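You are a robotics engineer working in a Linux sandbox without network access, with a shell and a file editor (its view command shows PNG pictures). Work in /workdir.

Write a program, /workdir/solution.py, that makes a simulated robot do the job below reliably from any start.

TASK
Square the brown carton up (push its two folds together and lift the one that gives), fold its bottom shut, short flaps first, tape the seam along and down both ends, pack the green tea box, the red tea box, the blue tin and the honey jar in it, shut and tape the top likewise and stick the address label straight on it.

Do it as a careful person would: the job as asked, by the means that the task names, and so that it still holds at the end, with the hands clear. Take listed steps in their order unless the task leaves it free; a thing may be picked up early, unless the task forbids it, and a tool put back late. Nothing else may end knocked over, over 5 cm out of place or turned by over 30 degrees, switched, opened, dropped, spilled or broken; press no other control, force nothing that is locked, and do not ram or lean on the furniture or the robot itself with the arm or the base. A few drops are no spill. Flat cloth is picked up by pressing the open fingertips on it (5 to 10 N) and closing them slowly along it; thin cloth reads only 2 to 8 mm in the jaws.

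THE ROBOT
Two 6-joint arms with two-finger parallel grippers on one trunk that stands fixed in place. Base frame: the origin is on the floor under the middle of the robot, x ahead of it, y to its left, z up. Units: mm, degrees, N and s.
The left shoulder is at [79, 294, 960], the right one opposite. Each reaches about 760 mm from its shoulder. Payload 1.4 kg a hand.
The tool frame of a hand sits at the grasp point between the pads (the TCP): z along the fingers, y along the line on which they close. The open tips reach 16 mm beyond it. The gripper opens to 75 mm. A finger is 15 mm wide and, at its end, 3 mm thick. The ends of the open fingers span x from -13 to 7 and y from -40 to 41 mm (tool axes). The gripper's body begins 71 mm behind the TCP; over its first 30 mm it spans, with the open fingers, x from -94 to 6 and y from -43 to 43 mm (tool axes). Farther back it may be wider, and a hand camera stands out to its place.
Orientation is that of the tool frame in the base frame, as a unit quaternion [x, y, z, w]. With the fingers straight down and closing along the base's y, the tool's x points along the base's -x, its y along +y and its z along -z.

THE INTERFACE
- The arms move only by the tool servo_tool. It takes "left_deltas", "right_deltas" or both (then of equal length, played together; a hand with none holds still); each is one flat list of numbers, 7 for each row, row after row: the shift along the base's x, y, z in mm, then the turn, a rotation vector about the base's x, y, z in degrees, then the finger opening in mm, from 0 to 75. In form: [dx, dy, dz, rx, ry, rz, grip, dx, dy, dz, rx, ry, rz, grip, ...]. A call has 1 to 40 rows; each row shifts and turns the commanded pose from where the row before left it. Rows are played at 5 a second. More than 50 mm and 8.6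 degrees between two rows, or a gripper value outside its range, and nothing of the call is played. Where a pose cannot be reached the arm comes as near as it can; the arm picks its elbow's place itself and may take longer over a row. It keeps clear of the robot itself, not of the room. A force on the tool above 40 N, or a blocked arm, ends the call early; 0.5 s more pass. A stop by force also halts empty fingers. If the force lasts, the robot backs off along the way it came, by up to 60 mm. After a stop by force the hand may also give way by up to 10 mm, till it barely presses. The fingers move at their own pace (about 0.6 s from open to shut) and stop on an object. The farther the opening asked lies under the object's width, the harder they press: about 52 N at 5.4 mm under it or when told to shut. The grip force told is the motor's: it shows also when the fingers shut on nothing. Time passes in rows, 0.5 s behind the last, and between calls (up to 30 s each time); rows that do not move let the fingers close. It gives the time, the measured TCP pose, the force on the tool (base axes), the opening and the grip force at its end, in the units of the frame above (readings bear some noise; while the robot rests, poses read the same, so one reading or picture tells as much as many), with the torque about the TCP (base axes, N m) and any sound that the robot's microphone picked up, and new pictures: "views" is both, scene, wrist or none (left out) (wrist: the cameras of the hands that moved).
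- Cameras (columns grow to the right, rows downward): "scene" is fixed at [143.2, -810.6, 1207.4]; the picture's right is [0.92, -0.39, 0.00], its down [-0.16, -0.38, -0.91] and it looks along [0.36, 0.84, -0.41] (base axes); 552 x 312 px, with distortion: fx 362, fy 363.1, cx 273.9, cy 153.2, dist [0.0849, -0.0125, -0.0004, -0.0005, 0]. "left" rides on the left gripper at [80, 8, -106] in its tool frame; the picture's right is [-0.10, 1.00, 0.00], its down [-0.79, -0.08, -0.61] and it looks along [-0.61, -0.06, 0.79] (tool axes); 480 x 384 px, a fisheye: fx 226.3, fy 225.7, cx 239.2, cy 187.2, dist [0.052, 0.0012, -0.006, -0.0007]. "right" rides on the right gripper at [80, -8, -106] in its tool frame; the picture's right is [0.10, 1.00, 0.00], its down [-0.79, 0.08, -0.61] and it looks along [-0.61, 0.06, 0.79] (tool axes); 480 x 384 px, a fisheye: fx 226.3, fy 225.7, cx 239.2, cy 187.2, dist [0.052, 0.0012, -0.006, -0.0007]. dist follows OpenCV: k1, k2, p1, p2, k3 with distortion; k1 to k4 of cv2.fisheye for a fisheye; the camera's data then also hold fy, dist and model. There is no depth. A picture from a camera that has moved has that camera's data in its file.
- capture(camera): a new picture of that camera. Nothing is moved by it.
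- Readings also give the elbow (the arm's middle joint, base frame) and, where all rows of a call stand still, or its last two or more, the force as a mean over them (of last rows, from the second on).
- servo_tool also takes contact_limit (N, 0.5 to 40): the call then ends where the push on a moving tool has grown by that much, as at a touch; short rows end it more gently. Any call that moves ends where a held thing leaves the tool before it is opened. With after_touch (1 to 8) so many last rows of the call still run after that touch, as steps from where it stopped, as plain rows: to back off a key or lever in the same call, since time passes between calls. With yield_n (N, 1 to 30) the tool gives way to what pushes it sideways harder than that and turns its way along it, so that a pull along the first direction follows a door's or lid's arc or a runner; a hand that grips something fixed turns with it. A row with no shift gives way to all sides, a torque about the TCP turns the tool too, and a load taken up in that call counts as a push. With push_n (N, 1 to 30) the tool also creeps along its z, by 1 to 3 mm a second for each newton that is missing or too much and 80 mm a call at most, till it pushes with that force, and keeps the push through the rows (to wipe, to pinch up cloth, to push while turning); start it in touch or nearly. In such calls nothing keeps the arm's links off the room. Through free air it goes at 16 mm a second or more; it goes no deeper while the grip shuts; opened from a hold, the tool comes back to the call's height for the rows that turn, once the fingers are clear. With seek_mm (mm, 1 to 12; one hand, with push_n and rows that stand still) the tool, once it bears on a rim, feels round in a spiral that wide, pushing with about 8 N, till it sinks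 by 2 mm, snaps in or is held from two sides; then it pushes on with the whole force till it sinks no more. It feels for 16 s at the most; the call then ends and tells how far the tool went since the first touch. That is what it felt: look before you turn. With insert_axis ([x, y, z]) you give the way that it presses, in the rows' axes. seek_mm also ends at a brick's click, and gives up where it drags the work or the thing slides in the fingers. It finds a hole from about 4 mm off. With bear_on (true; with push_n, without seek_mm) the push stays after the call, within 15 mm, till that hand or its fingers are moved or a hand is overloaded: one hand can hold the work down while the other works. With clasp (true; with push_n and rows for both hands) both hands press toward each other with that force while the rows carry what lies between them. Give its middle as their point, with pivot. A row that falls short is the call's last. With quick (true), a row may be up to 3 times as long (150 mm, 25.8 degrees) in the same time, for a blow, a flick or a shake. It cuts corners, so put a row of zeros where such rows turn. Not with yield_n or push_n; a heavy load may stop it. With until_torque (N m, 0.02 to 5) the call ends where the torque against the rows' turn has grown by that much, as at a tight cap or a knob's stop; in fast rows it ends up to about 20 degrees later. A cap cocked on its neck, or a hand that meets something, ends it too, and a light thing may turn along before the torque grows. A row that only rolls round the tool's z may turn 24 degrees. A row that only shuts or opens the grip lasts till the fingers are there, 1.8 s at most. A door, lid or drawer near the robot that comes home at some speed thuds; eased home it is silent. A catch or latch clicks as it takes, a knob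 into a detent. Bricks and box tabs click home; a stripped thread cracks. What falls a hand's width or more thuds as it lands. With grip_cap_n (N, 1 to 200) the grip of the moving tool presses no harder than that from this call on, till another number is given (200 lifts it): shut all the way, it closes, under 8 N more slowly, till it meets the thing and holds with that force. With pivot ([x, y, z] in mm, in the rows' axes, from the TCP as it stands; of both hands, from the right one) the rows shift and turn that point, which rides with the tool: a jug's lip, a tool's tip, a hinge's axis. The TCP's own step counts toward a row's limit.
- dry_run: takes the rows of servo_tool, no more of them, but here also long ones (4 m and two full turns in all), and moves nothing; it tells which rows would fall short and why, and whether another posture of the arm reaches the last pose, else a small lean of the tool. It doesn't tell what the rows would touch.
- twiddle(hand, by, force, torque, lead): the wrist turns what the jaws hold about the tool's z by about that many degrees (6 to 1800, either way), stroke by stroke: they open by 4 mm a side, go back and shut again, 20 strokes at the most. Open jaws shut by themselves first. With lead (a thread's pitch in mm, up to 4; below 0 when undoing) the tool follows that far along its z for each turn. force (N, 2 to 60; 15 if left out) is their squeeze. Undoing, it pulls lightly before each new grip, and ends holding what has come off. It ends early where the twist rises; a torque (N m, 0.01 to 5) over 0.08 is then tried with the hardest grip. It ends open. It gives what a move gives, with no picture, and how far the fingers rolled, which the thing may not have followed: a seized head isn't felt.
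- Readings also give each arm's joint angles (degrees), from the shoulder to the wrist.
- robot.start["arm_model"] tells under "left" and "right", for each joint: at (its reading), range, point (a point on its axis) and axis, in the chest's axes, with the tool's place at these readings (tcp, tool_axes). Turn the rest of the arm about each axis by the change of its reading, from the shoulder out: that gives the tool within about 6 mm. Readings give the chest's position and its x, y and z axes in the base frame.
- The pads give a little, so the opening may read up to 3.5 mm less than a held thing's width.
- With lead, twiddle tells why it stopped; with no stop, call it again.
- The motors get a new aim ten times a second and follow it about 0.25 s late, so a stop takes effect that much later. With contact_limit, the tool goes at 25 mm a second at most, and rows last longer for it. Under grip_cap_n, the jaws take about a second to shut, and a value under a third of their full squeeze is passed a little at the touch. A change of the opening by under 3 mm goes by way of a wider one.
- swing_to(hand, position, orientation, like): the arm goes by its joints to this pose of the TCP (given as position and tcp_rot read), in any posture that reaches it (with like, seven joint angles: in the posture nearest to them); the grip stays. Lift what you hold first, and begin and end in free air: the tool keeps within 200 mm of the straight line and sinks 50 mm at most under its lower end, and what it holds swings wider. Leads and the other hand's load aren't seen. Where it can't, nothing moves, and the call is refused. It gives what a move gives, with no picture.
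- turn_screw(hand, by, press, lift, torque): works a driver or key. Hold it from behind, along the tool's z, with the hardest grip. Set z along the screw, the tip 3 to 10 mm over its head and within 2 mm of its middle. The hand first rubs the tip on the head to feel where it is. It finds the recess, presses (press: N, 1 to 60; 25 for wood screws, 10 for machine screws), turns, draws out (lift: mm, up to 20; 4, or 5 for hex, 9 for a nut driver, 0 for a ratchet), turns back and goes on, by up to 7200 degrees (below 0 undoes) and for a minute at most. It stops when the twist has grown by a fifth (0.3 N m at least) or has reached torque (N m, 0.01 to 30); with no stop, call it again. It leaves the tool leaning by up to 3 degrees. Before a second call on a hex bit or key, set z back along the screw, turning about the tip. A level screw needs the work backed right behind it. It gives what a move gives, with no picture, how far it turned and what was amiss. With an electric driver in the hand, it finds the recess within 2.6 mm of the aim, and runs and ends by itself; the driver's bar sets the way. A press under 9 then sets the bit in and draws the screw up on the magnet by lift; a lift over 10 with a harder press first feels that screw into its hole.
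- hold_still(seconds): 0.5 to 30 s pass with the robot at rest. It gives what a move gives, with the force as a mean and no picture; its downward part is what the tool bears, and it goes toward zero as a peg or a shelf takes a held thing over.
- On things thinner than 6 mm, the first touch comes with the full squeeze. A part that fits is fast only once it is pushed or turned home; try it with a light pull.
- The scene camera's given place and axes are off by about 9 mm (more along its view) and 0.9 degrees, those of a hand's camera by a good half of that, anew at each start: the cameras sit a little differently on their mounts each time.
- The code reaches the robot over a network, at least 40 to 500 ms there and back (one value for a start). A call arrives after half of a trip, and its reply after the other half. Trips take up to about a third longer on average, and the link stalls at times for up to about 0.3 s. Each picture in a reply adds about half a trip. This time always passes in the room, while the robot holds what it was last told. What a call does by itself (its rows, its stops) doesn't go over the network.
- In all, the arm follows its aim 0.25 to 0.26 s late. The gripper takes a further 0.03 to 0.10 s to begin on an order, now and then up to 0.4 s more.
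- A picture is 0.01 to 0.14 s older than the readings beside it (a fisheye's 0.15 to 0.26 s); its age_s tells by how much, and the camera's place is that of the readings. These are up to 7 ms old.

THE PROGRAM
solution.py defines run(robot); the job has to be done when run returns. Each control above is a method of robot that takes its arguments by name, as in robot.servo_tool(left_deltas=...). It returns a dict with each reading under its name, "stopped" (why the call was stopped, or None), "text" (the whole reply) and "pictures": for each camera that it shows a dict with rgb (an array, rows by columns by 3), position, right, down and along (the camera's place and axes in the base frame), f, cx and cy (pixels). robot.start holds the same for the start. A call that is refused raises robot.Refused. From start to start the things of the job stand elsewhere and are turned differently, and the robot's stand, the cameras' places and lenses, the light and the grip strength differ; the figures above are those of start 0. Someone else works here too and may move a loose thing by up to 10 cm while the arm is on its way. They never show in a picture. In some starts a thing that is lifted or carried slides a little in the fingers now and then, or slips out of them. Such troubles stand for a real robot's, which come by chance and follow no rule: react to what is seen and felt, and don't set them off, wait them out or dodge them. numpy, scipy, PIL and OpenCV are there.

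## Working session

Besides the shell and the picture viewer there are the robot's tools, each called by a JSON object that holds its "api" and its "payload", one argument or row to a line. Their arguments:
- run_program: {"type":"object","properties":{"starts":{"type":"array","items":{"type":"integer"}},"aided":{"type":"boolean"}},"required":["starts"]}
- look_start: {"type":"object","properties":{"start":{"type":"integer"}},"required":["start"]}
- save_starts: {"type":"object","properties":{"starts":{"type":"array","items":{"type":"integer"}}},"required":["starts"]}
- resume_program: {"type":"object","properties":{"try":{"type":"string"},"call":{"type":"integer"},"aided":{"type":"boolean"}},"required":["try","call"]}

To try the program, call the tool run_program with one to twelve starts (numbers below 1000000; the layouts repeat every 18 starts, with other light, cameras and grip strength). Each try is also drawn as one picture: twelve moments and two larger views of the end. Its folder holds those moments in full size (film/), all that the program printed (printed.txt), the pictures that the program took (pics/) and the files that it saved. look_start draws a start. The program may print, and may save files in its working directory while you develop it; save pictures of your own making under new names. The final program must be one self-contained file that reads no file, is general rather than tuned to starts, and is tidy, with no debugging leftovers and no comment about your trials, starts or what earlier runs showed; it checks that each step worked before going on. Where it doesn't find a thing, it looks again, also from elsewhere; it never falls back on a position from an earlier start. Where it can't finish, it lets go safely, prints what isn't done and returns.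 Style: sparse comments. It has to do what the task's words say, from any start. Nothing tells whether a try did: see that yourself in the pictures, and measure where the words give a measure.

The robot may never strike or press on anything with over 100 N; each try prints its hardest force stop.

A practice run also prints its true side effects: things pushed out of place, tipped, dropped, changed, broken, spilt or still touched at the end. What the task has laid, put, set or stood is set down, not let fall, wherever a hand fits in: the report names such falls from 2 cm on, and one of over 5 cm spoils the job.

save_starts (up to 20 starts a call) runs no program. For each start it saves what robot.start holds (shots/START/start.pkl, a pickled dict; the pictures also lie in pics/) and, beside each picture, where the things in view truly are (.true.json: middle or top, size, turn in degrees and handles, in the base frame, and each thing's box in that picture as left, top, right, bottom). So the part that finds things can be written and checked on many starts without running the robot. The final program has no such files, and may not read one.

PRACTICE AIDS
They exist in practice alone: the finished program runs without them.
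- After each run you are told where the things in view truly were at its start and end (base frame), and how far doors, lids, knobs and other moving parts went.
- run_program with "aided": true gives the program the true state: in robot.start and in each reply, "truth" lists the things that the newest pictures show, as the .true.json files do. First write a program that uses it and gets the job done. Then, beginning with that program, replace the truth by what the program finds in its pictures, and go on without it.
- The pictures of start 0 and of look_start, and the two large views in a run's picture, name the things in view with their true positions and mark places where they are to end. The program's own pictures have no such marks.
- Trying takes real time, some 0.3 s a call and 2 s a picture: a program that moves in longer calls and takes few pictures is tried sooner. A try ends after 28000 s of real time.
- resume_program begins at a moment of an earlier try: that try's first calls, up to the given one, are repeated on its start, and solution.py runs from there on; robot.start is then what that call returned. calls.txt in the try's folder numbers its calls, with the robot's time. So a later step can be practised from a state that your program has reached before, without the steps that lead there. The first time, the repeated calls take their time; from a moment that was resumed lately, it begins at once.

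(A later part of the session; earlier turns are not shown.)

{"api": "run_program", "payload": {
  "starts": [224,225,226,227,228,229,230,231,232,233,234,235]
}}

```text
start 224: the program ran to its end; ended at 1724 s after 707 calls; force stops 0; side effects: none; picture: runs/079_start224/film.png
truly, at the start (base frame, mm): brown carton middle [441.0, -113.0, 742.0], turned -85.0 degrees; green tea box middle [540.0, 236.0, 760.0], turned -21.0 degrees; brown carton inside top [396.0, -117.0, 818.0], turned -85.0 degrees; red tea box middle [454.0, 88.0, 760.0], turned -79.0 degrees; blue tin middle [591.0, 52.0, 760.0], turned 122.0 degrees; honey jar middle [435.0, 220.0, 760.0], turned -70.0 degrees; address label middle [727.0, 74.0, 815.0], turned -114.0 degrees; brown carton left bottom flap middle [353.0, -86.0, 748.0], turned to 0.0 degrees (shut 90.0, open 0.0); brown carton front bottom flap middle [352.0, -121.0, 742.0], turned to 0.0 degrees (shut 90.0, open 0.0); brown carton left wall middle [437.0, -78.0, 748.0], turned to 2.0 degrees (shut 90.0, open 0.0); brown carton back bottom flap middle [366.0, -271.0, 751.0], turned to 0.0 degrees (shut 90.0, open 0.0); brown carton right bottom flap middle [373.0, -305.0, 744.0], turned to -0.0 degrees (shut 90.0, open 0.0); brown carton back wall middle [454.0, -263.0, 751.0], turned to 178.0 degrees (shut 90.0, open 0.0); brown carton left top flap middle [522.0, -71.0, 748.0], turned to 0.0 degrees (shut 90.0, open 0.0); brown carton front top flap middle [529.0, -105.0, 742.0], turned to 0.0 degrees (shut 90.0, open 0.0); brown carton right wall middle [457.0, -298.0, 744.0], turned to 2.0 degrees (shut 90.0, open 0.0)
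truly, at the end (base frame, mm): brown carton middle [511.0, -117.0, 792.0], turned -49.0 degrees; address label middle [434.0, -185.0, 845.0], turned -139.0 degrees; brown carton back top flap middle [424.0, -193.0, 843.0], turned to 90.0 degrees (shut 90.0, open 0.0); brown carton right top flap middle [501.0, -223.0, 839.0], turned to 89.9 degrees (shut 90.0, open 0.0); brown carton back wall middle [395.0, -218.0, 792.0], turned to 90.1 degrees (shut 90.0, open 0.0); brown carton right wall middle [526.0, -252.0, 792.0], turned to 89.9 degrees (shut 90.0, open 0.0); brown carton front top flap middle [482.0, -142.0, 843.0], turned to 90.2 degrees (shut 90.0, open 0.0); red tape gun middle [560.0, -567.0, 769.0], turned 27.0 degrees; brown carton left top flap middle [405.0, -111.0, 836.0], turned to 94.3 degrees (shut 90.0, open 0.0); brown carton left wall middle [380.0, -83.0, 792.0], turned to 89.9 degrees (shut 90.0, open 0.0)
truly, parts that move: brown carton left bottom flap turns from 90 (shut) to 0 (open) degrees: 0 at the start, 0 to 154.4 on the way, 89.7 at the end; brown carton front bottom flap turns from 90 (shut) to 0 (open) degrees: 0 at the start, -2.3 to 90.3 on the way, 90 at the end; brown carton left wall turns from 90 (shut) to 0 (open) degrees: 2 at the start, 2 to 130 on the way, 89.9 at the end; brown carton back bottom flap turns from 90 (shut) to 0 (open) degrees: 0 at the start, -8.2 to 90.3 on the way, 90 at the end; brown carton right bottom flap turns from 90 (shut) to 0 (open) degrees: -0 at the start, -0.1 to 102 on the way, 89.7 at the end; brown carton back wall turns from 90 (shut) to 0 (open) degrees: 178 at the start, 50 to 178 on the way, 90.1 at the end; brown carton left top flap turns from 90 (shut) to 0 (open) degrees: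 0 at the start, 0 to 156.1 on the way, 94.3 at the end; brown carton front top flap turns from 90 (shut) to 0 (open) degrees: 0 at the start, -8.5 to 90.3 on the way, 90.2 at the end
The carton is packed, taped and labelled.

start 225: the program ran to its end; ended at 1156 s after 433 calls; force stops 0; side effects: none; picture: runs/079_start225/film.png
truly, at the start (base frame, mm): brown carton middle [372.0, -291.0, 742.0], turned -84.0 degrees; green tea box middle [369.0, 155.0, 760.0], turned 95.0 degrees; brown carton inside top [328.0, -296.0, 818.0], turned -84.0 degrees; red tea box middle [249.0, 121.0, 760.0], turned 86.0 degrees; blue tin middle [282.0, 29.0, 760.0], turned 179.0 degrees; honey jar middle [264.0, -61.0, 760.0], turned -51.0 degrees; address label middle [409.0, -50.0, 815.0], turned -112.0 degrees; brown carton left wall middle [368.0, -256.0, 748.0], turned to 2.0 degrees (shut 90.0, open 0.0); brown carton left bottom flap middle [284.0, -266.0, 748.0], turned to 0.0 degrees (shut 90.0, open 0.0); brown carton front bottom flap middle [284.0, -301.0, 742.0], turned to 0.0 degrees (shut 90.0, open 0.0); brown carton left top flap middle [453.0, -247.0, 748.0], turned to 0.0 degrees (shut 90.0, open 0.0); label feeder middle [433.0, -60.0, 777.0], turned -112.0 degrees; brown carton front top flap middle [460.0, -281.0, 742.0], turned to 0.0 degrees (shut 90.0, open 0.0); brown carton back wall middle [389.0, -440.0, 751.0], turned to 178.0 degrees (shut 90.0, open 0.0); brown carton back bottom flap middle [301.0, -450.0, 751.0], turned to 0.0 degrees (shut 90.0, open 0.0); brown carton back top flap middle [477.0, -430.0, 751.0], turned to 0.0 degrees (shut 90.0, open 0.0)
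truly, at the end (base frame, mm): brown carton middle [395.0, -262.0, 895.0], turned -81.0 degrees; green tea box middle [369.0, 155.0, 760.0], turned 95.0 degrees; red tea box middle [249.0, 121.0, 760.0], turned 86.0 degrees; blue tin middle [282.0, 29.0, 760.0], turned 179.0 degrees; honey jar middle [264.0, -61.0, 760.0], turned -51.0 degrees; address label middle [409.0, -50.0, 815.0], turned -112.0 degrees; brown carton front top flap middle [307.0, -276.0, 894.0], turned to 2.5 degrees (shut 90.0, open 0.0); brown carton right top flap middle [329.0, -386.0, 819.0], turned to 0.1 degrees (shut 90.0, open 0.0); brown carton right wall middle [412.0, -373.0, 818.0], turned to 89.9 degrees (shut 90.0, open 0.0); brown carton front bottom flap middle [445.0, -254.0, 857.0], turned to 89.9 degrees (shut 90.0, open 0.0); brown carton back top flap middle [307.0, -276.0, 743.0], turned to 1.2 degrees (shut 90.0, open 0.0); red tape gun middle [347.0, -629.0, 769.0], turned 1.0 degrees; brown carton left top flap middle [293.0, -166.0, 818.0], turned to 1.4 degrees (shut 90.0, open 0.0); brown carton back wall middle [395.0, -262.0, 742.0], turned to 90.1 degrees (shut 90.0, open 0.0); brown carton left wall middle [377.0, -152.0, 818.0], turned to 89.9 degrees (shut 90.0, open 0.0); carton leaflet middle [630.0, -368.0, 873.0], turned -90.0 degrees
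truly, parts that move: brown carton left wall turns from 90 (shut) to 0 (open) degrees: 2 at the start, 2 to 128.1 on the way, 89.9 at the end; brown carton left bottom flap turns from 90 (shut) to 0 (open) degrees: 0 at the start, 0 to 156.4 on the way, 92.7 at the end; brown carton front bottom flap turns from 90 (shut) to 0 (open) degrees: 0 at the start, -2.9 to 90.3 on the way, 89.9 at the end; brown carton left top flap turns from 90 (shut) to 0 (open) degrees: 0 at the start, 0 to 1.9 on the way, 1.4 at the end; brown carton front top flap turns from 90 (shut) to 0 (open) degrees: 0 at the start, 0 to 17 on the way, 2.5 at the end; brown carton back wall turns from 90 (shut) to 0 (open) degrees: 178 at the start, 51.9 to 178 on the way, 90.1 at the end; brown carton back bottom flap turns from 90 (shut) to 0 (open) degrees: 0 at the start, -8.3 to 90.3 on the way, 89.7 at the end; brown carton back top flap turns from 90 (shut) to 0 (open) degrees: 0 at the start, 0 to 6 on the way, 1.2 at the end
Could not turn the carton over: a move was cut short.
Not done: turn the carton over, pack the green tea box, pack the red tea box, pack the blue tin, pack the honey jar, shut the top, tape the top, stick the label on.

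start 226: the program ran to its end; ended at 1824 s after 747 calls; force stops 0; side effects: none; picture: runs/079_start226/film.png
truly, at the start (base frame, mm): brown carton middle [362.0, -166.0, 742.0], turned -84.0 degrees; green tea box middle [391.0, 185.0, 760.0], turned -161.0 degrees; brown carton inside top [318.0, -170.0, 818.0], turned -84.0 degrees; red tea box middle [238.0, 136.0, 760.0], turned 26.0 degrees; blue tin middle [400.0, 80.0, 760.0], turned 10.0 degrees; honey jar middle [506.0, 158.0, 760.0], turned -4.0 degrees; address label middle [484.0, 60.0, 815.0], turned -90.0 degrees; brown carton left wall middle [359.0, -131.0, 748.0], turned to 2.0 degrees (shut 90.0, open 0.0); brown carton left bottom flap middle [274.0, -140.0, 748.0], turned to 0.0 degrees (shut 90.0, open 0.0); brown carton front bottom flap middle [274.0, -175.0, 742.0], turned to 0.0 degrees (shut 90.0, open 0.0); brown carton left top flap middle [443.0, -122.0, 748.0], turned to 0.0 degrees (shut 90.0, open 0.0); brown carton front top flap middle [451.0, -156.0, 742.0], turned to 0.0 degrees (shut 90.0, open 0.0); label feeder middle [510.0, 60.0, 777.0], turned -90.0 degrees; brown carton back wall middle [378.0, -315.0, 751.0], turned to 178.0 degrees (shut 90.0, open 0.0); brown carton back bottom flap middle [290.0, -324.0, 751.0], turned to 0.0 degrees (shut 90.0, open 0.0); brown carton back top flap middle [467.0, -305.0, 751.0], turned to 0.0 degrees (shut 90.0, open 0.0)
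truly, at the end (base frame, mm): brown carton middle [468.0, -132.0, 792.0], turned -57.0 degrees; address label middle [389.0, -191.0, 845.0], turned -146.0 degrees; brown carton right top flap middle [443.0, -237.0, 839.0], turned to 89.9 degrees (shut 90.0, open 0.0); brown carton back top flap middle [371.0, -196.0, 843.0], turned to 90.1 degrees (shut 90.0, open 0.0); brown carton right wall middle [464.0, -269.0, 792.0], turned to 89.6 degrees (shut 90.0, open 0.0); brown carton back wall middle [339.0, -217.0, 792.0], turned to 90.4 degrees (shut 90.0, open 0.0); red tape gun middle [373.0, -617.0, 769.0], turned 10.0 degrees; brown carton front top flap middle [435.0, -153.0, 843.0], turned to 90.2 degrees (shut 90.0, open 0.0); brown carton left top flap middle [363.0, -113.0, 838.0], turned to 92.0 degrees (shut 90.0, open 0.0); carton leaflet middle [663.0, -300.0, 873.0], turned -90.0 degrees; brown carton left wall middle [343.0, -81.0, 792.0], turned to 89.6 degrees (shut 90.0, open 0.0)
truly, parts that move: brown carton left wall turns from 90 (shut) to 0 (open) degrees: 2 at the start, 2 to 130.7 on the way, 89.6 at the end; brown carton left bottom flap turns from 90 (shut) to 0 (open) degrees: 0 at the start, 0 to 152.3 on the way, 89.7 at the end; brown carton front bottom flap turns from 90 (shut) to 0 (open) degrees: 0 at the start, -2 to 90.3 on the way, 90 at the end; brown carton left top flap turns from 90 (shut) to 0 (open) degrees: 0 at the start, 0 to 152.9 on the way, 92 at the end; brown carton front top flap turns from 90 (shut) to 0 (open) degrees: 0 at the start, -8.6 to 90.3 on the way, 90.2 at the end; brown carton back wall turns from 90 (shut) to 0 (open) degrees: 178 at the start, 49.3 to 178 on the way, 90.4 at the end; brown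 carton back bottom flap turns from 90 (shut) to 0 (open) degrees: 0 at the start, -8.8 to 90.3 on the way, 90 at the end; brown carton back top flap turns from 90 (shut) to 0 (open) degrees: 0 at the start, -1.1 to 90.3 on the way, 90.1 at the end
The carton is packed, taped and labelled.

start 227: the program ran to its end; ended at 1923 s after 734 calls; force stops 0; side effects: none; picture: runs/079_start227/film.png
truly, at the start (base frame, mm): brown carton middle [523.0, -248.0, 742.0], turned -86.0 degrees; green tea box middle [635.0, 121.0, 760.0], turned -61.0 degrees; brown carton inside top [479.0, -252.0, 818.0], turned -86.0 degrees; red tea box middle [513.0, 134.0, 760.0], turned 55.0 degrees; blue tin middle [452.0, -45.0, 760.0], turned -126.0 degrees; honey jar middle [406.0, 113.0, 760.0], turned -31.0 degrees; address label middle [583.0, -39.0, 815.0], turned -76.0 degrees; brown carton left bottom flap middle [436.0, -220.0, 748.0], turned to 0.0 degrees (shut 90.0, open 0.0); brown carton front bottom flap middle [435.0, -255.0, 742.0], turned to 0.0 degrees (shut 90.0, open 0.0); brown carton left wall middle [520.0, -213.0, 748.0], turned to 2.0 degrees (shut 90.0, open 0.0); brown carton back bottom flap middle [446.0, -405.0, 751.0], turned to 0.0 degrees (shut 90.0, open 0.0); brown carton right bottom flap middle [453.0, -439.0, 744.0], turned to -0.0 degrees (shut 90.0, open 0.0); brown carton back wall middle [535.0, -398.0, 751.0], turned to 178.0 degrees (shut 90.0, open 0.0); brown carton left top flap middle [605.0, -207.0, 748.0], turned to 0.0 degrees (shut 90.0, open 0.0); brown carton front top flap middle [612.0, -242.0, 742.0], turned to 0.0 degrees (shut 90.0, open 0.0); brown carton right wall middle [537.0,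 -433.0, 744.0], turned to 2.0 degrees (shut 90.0, open 0.0)
truly, at the end (base frame, mm): brown carton middle [503.0, -127.0, 792.0], turned -50.0 degrees; address label middle [428.0, -190.0, 845.0], turned -140.0 degrees; brown carton back top flap middle [414.0, -200.0, 843.0], turned to 90.1 degrees (shut 90.0, open 0.0); brown carton right top flap middle [491.0, -232.0, 839.0], turned to 89.9 degrees (shut 90.0, open 0.0); brown carton back wall middle [385.0, -224.0, 792.0], turned to 90.0 degrees (shut 90.0, open 0.0); brown carton right wall middle [515.0, -262.0, 792.0], turned to 90.0 degrees (shut 90.0, open 0.0); brown carton front top flap middle [474.0, -151.0, 843.0], turned to 90.2 degrees (shut 90.0, open 0.0); brown carton left top flap middle [397.0, -119.0, 837.0], turned to 93.1 degrees (shut 90.0, open 0.0); brown carton back bottom flap middle [414.0, -200.0, 742.0], turned to 90.0 degrees (shut 90.0, open 0.0); brown carton left wall middle [373.0, -89.0, 792.0], turned to 90.0 degrees (shut 90.0, open 0.0)
truly, parts that move: brown carton left bottom flap turns from 90 (shut) to 0 (open) degrees: 0 at the start, 0 to 153.6 on the way, 89.7 at the end; brown carton front bottom flap turns from 90 (shut) to 0 (open) degrees: 0 at the start, -1.2 to 90.3 on the way, 90 at the end; brown carton left wall turns from 90 (shut) to 0 (open) degrees: 2 at the start, 2 to 130.6 on the way, 90 at the end; brown carton back bottom flap turns from 90 (shut) to 0 (open) degrees: 0 at the start, -8.8 to 90.3 on the way, 90 at the end; brown carton right bottom flap turns from 90 (shut) to 0 (open) degrees: -0 at the start, -0 to 99.8 on the way, 89.7 at the end; brown carton back wall turns from 90 (shut) to 0 (open) degrees: 178 at the start, 49.4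 to 178 on the way, 90 at the end; brown carton left top flap turns from 90 (shut) to 0 (open) degrees: 0 at the start, 0 to 154.2 on the way, 93.1 at the end; brown carton front top flap turns from 90 (shut) to 0 (open) degrees: 0 at the start, -8.6 to 90.3 on the way, 90.2 at the end
The carton is packed, taped and labelled.

start 228: the program ran to its end; ended at 1726 s after 699 calls; force stops 0; side effects: none; picture: runs/079_start228/film.png
truly, at the start (base frame, mm): brown carton middle [327.0, -201.0, 742.0], turned -86.0 degrees; green tea box middle [251.0, 0.0, 760.0], turned 98.0 degrees; brown carton inside top [282.0, -205.0, 818.0], turned -86.0 degrees; red tea box middle [289.0, 144.0, 760.0], turned 130.0 degrees; blue tin middle [339.0, -16.0, 760.0], turned -156.0 degrees; honey jar middle [421.0, 225.0, 760.0], turned 180.0 degrees; address label middle [541.0, 54.0, 815.0], turned -58.0 degrees; brown carton left wall middle [324.0, -166.0, 748.0], turned to 2.0 degrees (shut 90.0, open 0.0); brown carton left top flap middle [409.0, -160.0, 748.0], turned to 0.0 degrees (shut 90.0, open 0.0); brown carton front top flap middle [415.0, -195.0, 742.0], turned to 0.0 degrees (shut 90.0, open 0.0); brown carton left bottom flap middle [239.0, -173.0, 748.0], turned to 0.0 degrees (shut 90.0, open 0.0); brown carton front bottom flap middle [238.0, -208.0, 742.0], turned to 0.0 degrees (shut 90.0, open 0.0); brown carton back wall middle [338.0, -351.0, 751.0], turned to 178.0 degrees (shut 90.0, open 0.0); brown carton back top flap middle [427.0, -344.0, 751.0], turned to 0.0 degrees (shut 90.0, open 0.0); brown carton back bottom flap middle [249.0, -358.0, 751.0], turned to 0.0 degrees (shut 90.0, open 0.0); brown carton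 right wall middle [341.0, -386.0, 744.0], turned to 2.0 degrees (shut 90.0, open 0.0)
truly, at the end (base frame, mm): brown carton middle [475.0, -126.0, 792.0], turned -56.0 degrees; address label middle [399.0, -185.0, 845.0], turned -147.0 degrees; brown carton right top flap middle [452.0, -230.0, 839.0], turned to 89.9 degrees (shut 90.0, open 0.0); brown carton back top flap middle [379.0, -190.0, 843.0], turned to 90.1 degrees (shut 90.0, open 0.0); brown carton right wall middle [473.0, -262.0, 792.0], turned to 89.9 degrees (shut 90.0, open 0.0); brown carton back wall middle [347.0, -211.0, 792.0], turned to 90.1 degrees (shut 90.0, open 0.0); red tape gun middle [432.0, -583.0, 769.0], turned 14.0 degrees; brown carton front top flap middle [443.0, -147.0, 843.0], turned to 90.2 degrees (shut 90.0, open 0.0); brown carton left top flap middle [370.0, -107.0, 837.0], turned to 93.8 degrees (shut 90.0, open 0.0); brown carton left wall middle [349.0, -76.0, 792.0], turned to 89.9 degrees (shut 90.0, open 0.0); carton leaflet middle [697.0, -246.0, 873.0], turned -86.0 degrees
truly, parts that move: brown carton left wall turns from 90 (shut) to 0 (open) degrees: 2 at the start, 2 to 130.8 on the way, 89.9 at the end; brown carton left top flap turns from 90 (shut) to 0 (open) degrees: 0 at the start, 0 to 155.3 on the way, 93.8 at the end; brown carton front top flap turns from 90 (shut) to 0 (open) degrees: 0 at the start, -8.6 to 90.3 on the way, 90.2 at the end; brown carton left bottom flap turns from 90 (shut) to 0 (open) degrees: 0 at the start, 0 to 153.6 on the way, 89.7 at the end; brown carton front bottom flap turns from 90 (shut) to 0 (open) degrees: 0 at the start, -1.1 to 90.3 on the way, 90 at the end; brown carton back wall turns from 90 (shut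) to 0 (open) degrees: 178 at the start, 49.2 to 178 on the way, 90.1 at the end; brown carton back top flap turns from 90 (shut) to 0 (open) degrees: 0 at the start, -0.7 to 90.3 on the way, 90.1 at the end; brown carton back bottom flap turns from 90 (shut) to 0 (open) degrees: 0 at the start, -9.1 to 90.3 on the way, 90 at the end
The carton is packed, taped and labelled.

start 229: the program ran to its end; ended at 1930 s after 739 calls; force stops 0; side effects: none; picture: runs/079_start229/film.png
truly, at the start (base frame, mm): green tea box middle [424.0, 234.0, 760.0], turned 103.0 degrees; brown carton inside top [476.0, -62.0, 818.0], turned -98.0 degrees; red tea box middle [540.0, 278.0, 760.0], turned 96.0 degrees; blue tin middle [459.0, 132.0, 760.0], turned -4.0 degrees; honey jar middle [668.0, 44.0, 760.0], turned -41.0 degrees; address label middle [678.0, 189.0, 815.0], turned -109.0 degrees; brown carton front bottom flap middle [432.0, -56.0, 742.0], turned to 0.0 degrees (shut 90.0, open 0.0); brown carton left bottom flap middle [441.0, -22.0, 748.0], turned to 0.0 degrees (shut 90.0, open 0.0); brown carton back bottom flap middle [412.0, -205.0, 751.0], turned to 0.0 degrees (shut 90.0, open 0.0); brown carton right bottom flap middle [411.0, -240.0, 744.0], turned to -0.0 degrees (shut 90.0, open 0.0); brown carton left wall middle [525.0, -33.0, 748.0], turned to 2.0 degrees (shut 90.0, open 0.0); brown carton back wall middle [500.0, -217.0, 751.0], turned to 178.0 degrees (shut 90.0, open 0.0); brown carton right wall middle [495.0, -252.0, 744.0], turned to 2.0 degrees (shut 90.0, open 0.0); brown carton left top flap middle [609.0, -45.0, 748.0], turned to 0.0 degrees (shut 90.0, open 0.0); label feeder middle [702.0, 180.0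, 777.0], turned -109.0 degrees; brown carton front top flap middle [608.0, -80.0, 742.0], turned to 0.0 degrees (shut 90.0, open 0.0)
truly, at the end (base frame, mm): brown carton middle [467.0, -130.0, 792.0], turned -57.0 degrees; address label middle [387.0, -190.0, 845.0], turned -147.0 degrees; brown carton right top flap middle [443.0, -235.0, 839.0], turned to 89.9 degrees (shut 90.0, open 0.0); brown carton back top flap middle [371.0, -195.0, 843.0], turned to 90.1 degrees (shut 90.0, open 0.0); brown carton right wall middle [464.0, -266.0, 792.0], turned to 89.6 degrees (shut 90.0, open 0.0); brown carton back wall middle [339.0, -216.0, 792.0], turned to 90.4 degrees (shut 90.0, open 0.0); red tape gun middle [527.0, -497.0, 769.0], turned 33.0 degrees; brown carton front top flap middle [435.0, -151.0, 843.0], turned to 90.2 degrees (shut 90.0, open 0.0); brown carton left top flap middle [362.0, -111.0, 837.0], turned to 92.6 degrees (shut 90.0, open 0.0); brown carton left wall middle [341.0, -80.0, 792.0], turned to 89.6 degrees (shut 90.0, open 0.0)
truly, parts that move: brown carton front bottom flap turns from 90 (shut) to 0 (open) degrees: 0 at the start, -2.1 to 90.3 on the way, 90 at the end; brown carton left bottom flap turns from 90 (shut) to 0 (open) degrees: 0 at the start, 0 to 153.3 on the way, 89.7 at the end; brown carton back bottom flap turns from 90 (shut) to 0 (open) degrees: 0 at the start, -8.4 to 90.3 on the way, 90 at the end; brown carton right bottom flap turns from 90 (shut) to 0 (open) degrees: -0 at the start, -0 to 101.3 on the way, 89.7 at the end; brown carton left wall turns from 90 (shut) to 0 (open) degrees: 2 at the start, 2 to 129.4 on the way, 89.6 at the end; brown carton back wall turns from 90 (shut) to 0 (open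) degrees: 178 at the start, 50.6 to 178 on the way, 90.4 at the end; brown carton right wall turns from 90 (shut) to 0 (open) degrees: 2 at the start, 2 to 129.4 on the way, 89.6 at the end; brown carton left top flap turns from 90 (shut) to 0 (open) degrees: 0 at the start, 0 to 153.5 on the way, 92.6 at the end
The carton is packed, taped and labelled.

start 230: the program ran to its end; ended at 1915 s after 690 calls; force stops 0; side effects: none; picture: runs/079_start230/film.png
truly, at the start (base frame, mm): brown carton middle [484.0, -188.0, 742.0], turned -91.0 degrees; green tea box middle [437.0, 43.0, 760.0], turned 144.0 degrees; brown carton inside top [440.0, -188.0, 818.0], turned -91.0 degrees; red tea box middle [564.0, 10.0, 760.0], turned 17.0 degrees; blue tin middle [498.0, 157.0, 760.0], turned 112.0 degrees; honey jar middle [565.0, 248.0, 760.0], turned 3.0 degrees; address label middle [652.0, 144.0, 815.0], turned -79.0 degrees; brown carton left bottom flap middle [400.0, -152.0, 748.0], turned to 0.0 degrees (shut 90.0, open 0.0); brown carton front bottom flap middle [396.0, -188.0, 742.0], turned to 0.0 degrees (shut 90.0, open 0.0); brown carton left wall middle [485.0, -153.0, 748.0], turned to 2.0 degrees (shut 90.0, open 0.0); brown carton back bottom flap middle [394.0, -337.0, 751.0], turned to 0.0 degrees (shut 90.0, open 0.0); brown carton left top flap middle [570.0, -154.0, 748.0], turned to 0.0 degrees (shut 90.0, open 0.0); brown carton back wall middle [483.0, -338.0, 751.0], turned to 178.0 degrees (shut 90.0, open 0.0); brown carton back top flap middle [572.0, -339.0, 751.0], turned to 0.0 degrees (shut 90.0, open 0.0)
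truly, at the end (base frame, mm): brown carton middle [474.0, -137.0, 792.0], turned -55.0 degrees; address label middle [396.0, -195.0, 845.0], turned -146.0 degrees; brown carton right top flap middle [453.0, -241.0, 839.0], turned to 89.9 degrees (shut 90.0, open 0.0); brown carton back top flap middle [380.0, -203.0, 843.0], turned to 90.1 degrees (shut 90.0, open 0.0); brown carton back wall middle [348.0, -224.0, 792.0], turned to 90.3 degrees (shut 90.0, open 0.0); brown carton right wall middle [475.0, -273.0, 792.0], turned to 89.7 degrees (shut 90.0, open 0.0); brown carton front top flap middle [443.0, -158.0, 843.0], turned to 90.2 degrees (shut 90.0, open 0.0); red tape gun middle [496.0, -595.0, 769.0], turned 18.0 degrees; brown carton left top flap middle [370.0, -120.0, 838.0], turned to 92.2 degrees (shut 90.0, open 0.0); brown carton back bottom flap middle [380.0, -203.0, 742.0], turned to 90.0 degrees (shut 90.0, open 0.0); brown carton left wall middle [348.0, -89.0, 792.0], turned to 89.7 degrees (shut 90.0, open 0.0)
truly, parts that move: brown carton left bottom flap turns from 90 (shut) to 0 (open) degrees: 0 at the start, 0 to 154 on the way, 89.7 at the end; brown carton front bottom flap turns from 90 (shut) to 0 (open) degrees: 0 at the start, -1.8 to 90.3 on the way, 90 at the end; brown carton left wall turns from 90 (shut) to 0 (open) degrees: 2 at the start, 2 to 129.5 on the way, 89.7 at the end; brown carton back bottom flap turns from 90 (shut) to 0 (open) degrees: 0 at the start, -9.5 to 90.3 on the way, 90 at the end; brown carton left top flap turns from 90 (shut) to 0 (open) degrees: 0 at the start, 0 to 152.6 on the way, 92.2 at the end; brown carton back wall turns from 90 (shut) to 0 (open) degrees: 178 at the start, 50.5 to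 178 on the way, 90.3 at the end; brown carton back top flap turns from 90 (shut) to 0 (open) degrees: 0 at the start, -0.7 to 90.3 on the way, 90.1 at the end; brown carton front top flap turns from 90 (shut) to 0 (open) degrees: 0 at the start, -9.4 to 90.3 on the way, 90.2 at the end
The carton is packed, taped and labelled.

start 231: the program ran to its end; ended at 1665 s after 697 calls; force stops 0; side effects: none; picture: runs/079_start231/film.png
truly, at the start (base frame, mm): brown carton middle [494.0, -221.0, 742.0], turned -114.0 degrees; green tea box middle [336.0, 21.0, 760.0], turned 25.0 degrees; brown carton inside top [453.0, -203.0, 818.0], turned -114.0 degrees; red tea box middle [351.0, 187.0, 760.0], turned -129.0 degrees; blue tin middle [473.0, 202.0, 760.0], turned 53.0 degrees; honey jar middle [436.0, 17.0, 760.0], turned -40.0 degrees; address label middle [617.0, 64.0, 815.0], turned -119.0 degrees; brown carton left bottom flap middle [430.0, -155.0, 748.0], turned to 0.0 degrees (shut 90.0, open 0.0); brown carton front bottom flap middle [412.0, -186.0, 742.0], turned to 0.0 degrees (shut 90.0, open 0.0); brown carton back bottom flap middle [352.0, -323.0, 751.0], turned to 0.0 degrees (shut 90.0, open 0.0); brown carton left wall middle [508.0, -189.0, 748.0], turned to 2.0 degrees (shut 90.0, open 0.0); brown carton right bottom flap middle [342.0, -357.0, 744.0], turned to -0.0 degrees (shut 90.0, open 0.0); brown carton back wall middle [434.0, -359.0, 751.0], turned to 178.0 degrees (shut 90.0, open 0.0); brown carton right wall middle [419.0, -391.0, 744.0], turned to 2.0 degrees (shut 90.0, open 0.0); brown carton left top flap middle [586.0, -223.0, 748.0], turned to 0.0 degrees (shut 90.0, open 0.0); brown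 carton back top flap middle [515.0, -394.0, 751.0], turned to 0.0 degrees (shut 90.0, open 0.0)
truly, at the end (base frame, mm): brown carton middle [466.0, -132.0, 792.0], turned -57.0 degrees; address label middle [383.0, -192.0, 845.0], turned -147.0 degrees; brown carton right top flap middle [442.0, -236.0, 839.0], turned to 89.9 degrees (shut 90.0, open 0.0); brown carton back top flap middle [369.0, -196.0, 843.0], turned to 90.2 degrees (shut 90.0, open 0.0); brown carton right wall middle [463.0, -268.0, 792.0], turned to 90.0 degrees (shut 90.0, open 0.0); brown carton back wall middle [337.0, -216.0, 792.0], turned to 90.0 degrees (shut 90.0, open 0.0); brown carton front top flap middle [434.0, -153.0, 843.0], turned to 90.2 degrees (shut 90.0, open 0.0); brown carton left top flap middle [361.0, -113.0, 837.0], turned to 92.9 degrees (shut 90.0, open 0.0); brown carton back bottom flap middle [369.0, -196.0, 742.0], turned to 90.0 degrees (shut 90.0, open 0.0); red tape gun middle [548.0, -620.0, 769.0], turned -6.0 degrees; brown carton left wall middle [340.0, -81.0, 792.0], turned to 90.0 degrees (shut 90.0, open 0.0)
truly, parts that move: brown carton left bottom flap turns from 90 (shut) to 0 (open) degrees: 0 at the start, 0 to 152.1 on the way, 89.7 at the end; brown carton front bottom flap turns from 90 (shut) to 0 (open) degrees: 0 at the start, -2.3 to 90.3 on the way, 90 at the end; brown carton back bottom flap turns from 90 (shut) to 0 (open) degrees: 0 at the start, -8.2 to 90.3 on the way, 90 at the end; brown carton left wall turns from 90 (shut) to 0 (open) degrees: 2 at the start, 2 to 129.6 on the way, 90 at the end; brown carton right bottom flap turns from 90 (shut) to 0 (open) degrees: -0 at the start, -0 to 98.8 on the way, 89.7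 at the end; brown carton back wall turns from 90 (shut) to 0 (open) degrees: 178 at the start, 50.4 to 178 on the way, 90 at the end; brown carton right wall turns from 90 (shut) to 0 (open) degrees: 2 at the start, 2 to 129.6 on the way, 90 at the end; brown carton left top flap turns from 90 (shut) to 0 (open) degrees: 0 at the start, 0 to 153.8 on the way, 92.9 at the end
The carton is packed, taped and labelled.

start 232: the program ran to its end; ended at 1810 s after 736 calls; force stops 0; side effects: none; picture: runs/079_start232/film.png
truly, at the start (base frame, mm): brown carton middle [465.0, -233.0, 742.0], turned -101.0 degrees; green tea box middle [395.0, 11.0, 760.0], turned 30.0 degrees; brown carton inside top [421.0, -224.0, 818.0], turned -101.0 degrees; red tea box middle [374.0, 123.0, 760.0], turned -111.0 degrees; blue tin middle [509.0, 17.0, 760.0], turned -161.0 degrees; honey jar middle [610.0, -49.0, 760.0], turned 131.0 degrees; address label middle [686.0, 66.0, 815.0], turned -78.0 degrees; brown carton left bottom flap middle [388.0, -182.0, 748.0], turned to 0.0 degrees (shut 90.0, open 0.0); brown carton front bottom flap middle [378.0, -216.0, 742.0], turned to 0.0 degrees (shut 90.0, open 0.0); brown carton left wall middle [472.0, -198.0, 748.0], turned to 2.0 degrees (shut 90.0, open 0.0); brown carton back bottom flap middle [349.0, -363.0, 751.0], turned to 0.0 degrees (shut 90.0, open 0.0); brown carton back wall middle [437.0, -380.0, 751.0], turned to 178.0 degrees (shut 90.0, open 0.0); brown carton right bottom flap middle [347.0, -398.0, 744.0], turned to -0.0 degrees (shut 90.0, open 0.0); brown carton left top flap middle [555.0, -214.0, 748.0], turned to 0.0 degrees (shut 90.0, open 0.0); brown carton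 front top flap middle [552.0, -250.0, 742.0], turned to 0.0 degrees (shut 90.0, open 0.0); brown carton right wall middle [430.0, -415.0, 744.0], turned to 2.0 degrees (shut 90.0, open 0.0)
truly, at the end (base frame, mm): brown carton middle [476.0, -125.0, 792.0], turned -54.0 degrees; address label middle [396.0, -187.0, 845.0], turned -145.0 degrees; brown carton right top flap middle [457.0, -231.0, 839.0], turned to 89.9 degrees (shut 90.0, open 0.0); brown carton back top flap middle [383.0, -194.0, 843.0], turned to 90.0 degrees (shut 90.0, open 0.0); brown carton back wall middle [352.0, -216.0, 792.0], turned to 90.4 degrees (shut 90.0, open 0.0); brown carton right wall middle [480.0, -261.0, 792.0], turned to 89.6 degrees (shut 90.0, open 0.0); brown carton front top flap middle [445.0, -148.0, 843.0], turned to 90.2 degrees (shut 90.0, open 0.0); brown carton left top flap middle [371.0, -111.0, 838.0], turned to 92.3 degrees (shut 90.0, open 0.0); red tape gun middle [538.0, -611.0, 769.0], turned 25.0 degrees; brown carton left wall middle [348.0, -80.0, 792.0], turned to 89.6 degrees (shut 90.0, open 0.0)
truly, parts that move: brown carton left bottom flap turns from 90 (shut) to 0 (open) degrees: 0 at the start, 0 to 152.2 on the way, 89.7 at the end; brown carton front bottom flap turns from 90 (shut) to 0 (open) degrees: 0 at the start, -1.9 to 90.3 on the way, 90 at the end; brown carton left wall turns from 90 (shut) to 0 (open) degrees: 2 at the start, 2 to 130.1 on the way, 89.6 at the end; brown carton back bottom flap turns from 90 (shut) to 0 (open) degrees: 0 at the start, -8.2 to 90.3 on the way, 90 at the end; brown carton back wall turns from 90 (shut) to 0 (open) degrees: 178 at the start, 49.9 to 178 on the way, 90.4 at the end; brown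 carton right bottom flap turns from 90 (shut) to 0 (open) degrees: -0 at the start, -0 to 99.5 on the way, 89.7 at the end; brown carton left top flap turns from 90 (shut) to 0 (open) degrees: 0 at the start, 0 to 153.2 on the way, 92.3 at the end; brown carton front top flap turns from 90 (shut) to 0 (open) degrees: 0 at the start, -9.1 to 90.3 on the way, 90.2 at the end
The carton is packed, taped and labelled.

start 233: the program ran to its end; ended at 1859 s after 809 calls; force stops 0; side effects: none; picture: runs/079_start233/film.png
truly, at the start (base frame, mm): brown carton middle [445.0, -169.0, 742.0], turned -72.0 degrees; green tea box middle [330.0, 68.0, 760.0], turned -24.0 degrees; brown carton inside top [402.0, -183.0, 818.0], turned -72.0 degrees; red tea box middle [362.0, 312.0, 760.0], turned -134.0 degrees; blue tin middle [437.0, 87.0, 760.0], turned -20.0 degrees; honey jar middle [574.0, 79.0, 760.0], turned 72.0 degrees; address label middle [549.0, 242.0, 815.0], turned -113.0 degrees; brown carton left bottom flap middle [353.0, -162.0, 748.0], turned to 0.0 degrees (shut 90.0, open 0.0); brown carton front bottom flap middle [360.0, -197.0, 742.0], turned to 0.0 degrees (shut 90.0, open 0.0); brown carton left wall middle [434.0, -136.0, 748.0], turned to 2.0 degrees (shut 90.0, open 0.0); label feeder middle [573.0, 232.0, 777.0], turned -113.0 degrees; brown carton left top flap middle [514.0, -109.0, 748.0], turned to 0.0 degrees (shut 90.0, open 0.0); brown carton back bottom flap middle [408.0, -339.0, 751.0], turned to 0.0 degrees (shut 90.0, open 0.0); brown carton front top flap middle [529.0, -141.0, 742.0], turned to 0.0 degrees (shut 90.0, open 0.0); brown carton back wall middle [492.0, -311.0, 751.0], turned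 to 178.0 degrees (shut 90.0, open 0.0); brown carton right bottom flap middle [422.0, -371.0, 744.0], turned to -0.0 degrees (shut 90.0, open 0.0)
truly, at the end (base frame, mm): brown carton middle [473.0, -137.0, 792.0], turned -55.0 degrees; address label middle [393.0, -196.0, 845.0], turned -145.0 degrees; brown carton right top flap middle [452.0, -241.0, 839.0], turned to 89.9 degrees (shut 90.0, open 0.0); brown carton back top flap middle [378.0, -203.0, 843.0], turned to 90.1 degrees (shut 90.0, open 0.0); brown carton back wall middle [347.0, -224.0, 792.0], turned to 90.2 degrees (shut 90.0, open 0.0); brown carton right wall middle [473.0, -272.0, 792.0], turned to 89.8 degrees (shut 90.0, open 0.0); brown carton front top flap middle [442.0, -158.0, 843.0], turned to 90.2 degrees (shut 90.0, open 0.0); red tape gun middle [488.0, -563.0, 769.0], turned -15.0 degrees; brown carton left top flap middle [368.0, -120.0, 838.0], turned to 92.0 degrees (shut 90.0, open 0.0); brown carton back bottom flap middle [378.0, -203.0, 742.0], turned to 90.0 degrees (shut 90.0, open 0.0); label feeder middle [573.0, 232.0, 777.0], turned -113.0 degrees; brown carton left wall middle [346.0, -89.0, 792.0], turned to 89.8 degrees (shut 90.0, open 0.0)
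truly, parts that move: brown carton left bottom flap turns from 90 (shut) to 0 (open) degrees: 0 at the start, 0 to 153.7 on the way, 89.7 at the end; brown carton front bottom flap turns from 90 (shut) to 0 (open) degrees: 0 at the start, -3.7 to 90.3 on the way, 90 at the end; brown carton left wall turns from 90 (shut) to 0 (open) degrees: 2 at the start, 2 to 130.6 on the way, 89.8 at the end; brown carton left top flap turns from 90 (shut) to 0 (open) degrees: 0 at the start, 0 to 152.7 on the way, 92 at the end; brown carton back bottom flap turns from 90 (shut) to 0 (open) degrees: 0 at the start, -9.7 to 90.3 on the way, 90 at the end; brown carton front top flap turns from 90 (shut) to 0 (open) degrees: 0 at the start, -8.4 to 90.3 on the way, 90.2 at the end; brown carton back wall turns from 90 (shut) to 0 (open) degrees: 178 at the start, 49.4 to 178 on the way, 90.2 at the end; brown carton right bottom flap turns from 90 (shut) to 0 (open) degrees: -0 at the start, -0 to 99.9 on the way, 89.7 at the end
The carton is packed, taped and labelled.

start 234: the program ran to its end; ended at 1958 s after 729 calls; force stops 0; side effects: none; picture: runs/079_start234/film.png
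truly, at the start (base frame, mm): brown carton middle [430.0, -130.0, 742.0], turned -79.0 degrees; green tea box middle [384.0, 87.0, 760.0], turned -159.0 degrees; brown carton inside top [386.0, -139.0, 818.0], turned -79.0 degrees; red tea box middle [380.0, 195.0, 760.0], turned -153.0 degrees; blue tin middle [530.0, 76.0, 760.0], turned -5.0 degrees; honey jar middle [532.0, 250.0, 760.0], turned 75.0 degrees; address label middle [664.0, 185.0, 815.0], turned -104.0 degrees; brown carton left bottom flap middle [340.0, -112.0, 748.0], turned to 0.0 degrees (shut 90.0, open 0.0); brown carton front bottom flap middle [342.0, -147.0, 742.0], turned to 0.0 degrees (shut 90.0, open 0.0); brown carton left wall middle [423.0, -96.0, 748.0], turned to 2.0 degrees (shut 90.0, open 0.0); brown carton back bottom flap middle [371.0, -294.0, 751.0], turned to 0.0 degrees (shut 90.0, open 0.0); brown carton left top flap middle [506.0, -80.0, 748.0], turned to 0.0 degrees (shut 90.0, open 0.0); brown carton front top flap middle [517.0, -114.0, 742.0], turned to 0.0 degrees (shut 90.0, open 0.0); brown carton back wall middle [458.0, -278.0, 751.0], turned to 178.0 degrees (shut 90.0, open 0.0); brown carton right bottom flap middle [381.0, -328.0, 744.0], turned to -0.0 degrees (shut 90.0, open 0.0); brown carton right wall middle [464.0, -312.0, 744.0], turned to 2.0 degrees (shut 90.0, open 0.0)
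truly, at the end (base frame, mm): brown carton middle [470.0, -129.0, 792.0], turned -57.0 degrees; address label middle [391.0, -188.0, 845.0], turned -147.0 degrees; brown carton right top flap middle [446.0, -233.0, 839.0], turned to 89.9 degrees (shut 90.0, open 0.0); brown carton back top flap middle [373.0, -193.0, 843.0], turned to 90.1 degrees (shut 90.0, open 0.0); brown carton right wall middle [467.0, -265.0, 792.0], turned to 89.6 degrees (shut 90.0, open 0.0); brown carton back wall middle [342.0, -214.0, 792.0], turned to 90.4 degrees (shut 90.0, open 0.0); red tape gun middle [519.0, -451.0, 769.0], turned 31.0 degrees; brown carton front top flap middle [438.0, -149.0, 843.0], turned to 90.2 degrees (shut 90.0, open 0.0); brown carton left top flap middle [365.0, -109.0, 837.0], turned to 93.1 degrees (shut 90.0, open 0.0); brown carton back bottom flap middle [373.0, -193.0, 742.0], turned to 90.0 degrees (shut 90.0, open 0.0); brown carton left wall middle [344.0, -78.0, 792.0], turned to 89.6 degrees (shut 90.0, open 0.0)
truly, parts that move: brown carton left bottom flap turns from 90 (shut) to 0 (open) degrees: 0 at the start, 0 to 153.1 on the way, 89.7 at the end; brown carton front bottom flap turns from 90 (shut) to 0 (open) degrees: 0 at the start, -1.9 to 90.3 on the way, 90 at the end; brown carton left wall turns from 90 (shut) to 0 (open) degrees: 2 at the start, 2 to 129.3 on the way, 89.6 at the end; brown carton back bottom flap turns from 90 (shut) to 0 (open) degrees: 0 at the start, -9 to 90.3 on the way, 90 at the end; brown carton left top flap turns from 90 (shut) to 0 (open) degrees: 0 at the start, 0 to 154.1 on the way, 93.1 at the end; brown carton front top flap turns from 90 (shut) to 0 (open) degrees: 0 at the start, -10.1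 to 90.3 on the way, 90.2 at the end; brown carton back wall turns from 90 (shut) to 0 (open) degrees: 178 at the start, 50.7 to 178 on the way, 90.4 at the end; brown carton right bottom flap turns from 90 (shut) to 0 (open) degrees: -0 at the start, -0 to 98.8 on the way, 89.7 at the end
The carton is packed, taped and labelled.

start 235: the program ran to its end; ended at 1616 s after 689 calls; force stops 0; side effects: none; picture: runs/079_start235/film.png
truly, at the start (base frame, mm): brown carton middle [440.0, -215.0, 742.0], turned -95.0 degrees; green tea box middle [342.0, 27.0, 760.0], turned -152.0 degrees; brown carton inside top [395.0, -211.0, 818.0], turned -95.0 degrees; red tea box middle [365.0, 185.0, 760.0], turned -87.0 degrees; blue tin middle [459.0, 51.0, 760.0], turned 12.0 degrees; honey jar middle [484.0, 183.0, 760.0], turned 153.0 degrees; address label middle [583.0, 72.0, 815.0], turned -76.0 degrees; brown carton left bottom flap middle [358.0, -173.0, 748.0], turned to 0.0 degrees (shut 90.0, open 0.0); brown carton front bottom flap middle [351.0, -208.0, 742.0], turned to 0.0 degrees (shut 90.0, open 0.0); brown carton left wall middle [443.0, -180.0, 748.0], turned to 2.0 degrees (shut 90.0, open 0.0); brown carton left top flap middle [527.0, -187.0, 748.0], turned to 0.0 degrees (shut 90.0, open 0.0); brown carton back bottom flap middle [339.0, -357.0, 751.0], turned to 0.0 degrees (shut 90.0, open 0.0); brown carton front top flap middle [528.0, -222.0, 742.0], turned to 0.0 degrees (shut 90.0, open 0.0); brown carton back wall middle [428.0, -364.0, 751.0], turned to 178.0 degrees (shut 90.0, open 0.0); brown carton right bottom flap middle [340.0, -393.0, 744.0], turned to -0.0 degrees (shut 90.0, open 0.0);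 brown carton right wall middle [425.0, -400.0, 744.0], turned to 2.0 degrees (shut 90.0, open 0.0)
truly, at the end (base frame, mm): brown carton middle [460.0, -130.0, 792.0], turned -56.0 degrees; address label middle [376.0, -187.0, 845.0], turned -147.0 degrees; brown carton right top flap middle [437.0, -233.0, 839.0], turned to 89.9 degrees (shut 90.0, open 0.0); brown carton back top flap middle [364.0, -193.0, 843.0], turned to 90.2 degrees (shut 90.0, open 0.0); brown carton right wall middle [458.0, -265.0, 792.0], turned to 90.0 degrees (shut 90.0, open 0.0); brown carton back wall middle [332.0, -214.0, 792.0], turned to 90.0 degrees (shut 90.0, open 0.0); brown carton front top flap middle [429.0, -151.0, 843.0], turned to 90.2 degrees (shut 90.0, open 0.0); red tape gun middle [430.0, -635.0, 769.0], turned 14.0 degrees; brown carton left top flap middle [356.0, -110.0, 837.0], turned to 93.7 degrees (shut 90.0, open 0.0); brown carton left wall middle [334.0, -79.0, 792.0], turned to 90.0 degrees (shut 90.0, open 0.0); carton leaflet middle [706.0, -317.0, 873.0], turned -94.0 degrees
truly, parts that move: brown carton left bottom flap turns from 90 (shut) to 0 (open) degrees: 0 at the start, 0 to 156.3 on the way, 89.7 at the end; brown carton front bottom flap turns from 90 (shut) to 0 (open) degrees: 0 at the start, -1.8 to 90.3 on the way, 90 at the end; brown carton left wall turns from 90 (shut) to 0 (open) degrees: 2 at the start, 2 to 130.5 on the way, 90 at the end; brown carton left top flap turns from 90 (shut) to 0 (open) degrees: 0 at the start, 0 to 155.2 on the way, 93.7 at the end; brown carton back bottom flap turns from 90 (shut) to 0 (open) degrees: 0 at the start, -8.5 to 90.3 on the way, 90 at the end; brown carton front top flap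 turns from 90 (shut) to 0 (open) degrees: 0 at the start, -10 to 90.3 on the way, 90.2 at the end; brown carton back wall turns from 90 (shut) to 0 (open) degrees: 178 at the start, 49.5 to 178 on the way, 90 at the end; brown carton right bottom flap turns from 90 (shut) to 0 (open) degrees: -0 at the start, -0.8 to 100.5 on the way, 89.7 at the end
The carton is packed, taped and labelled.
```

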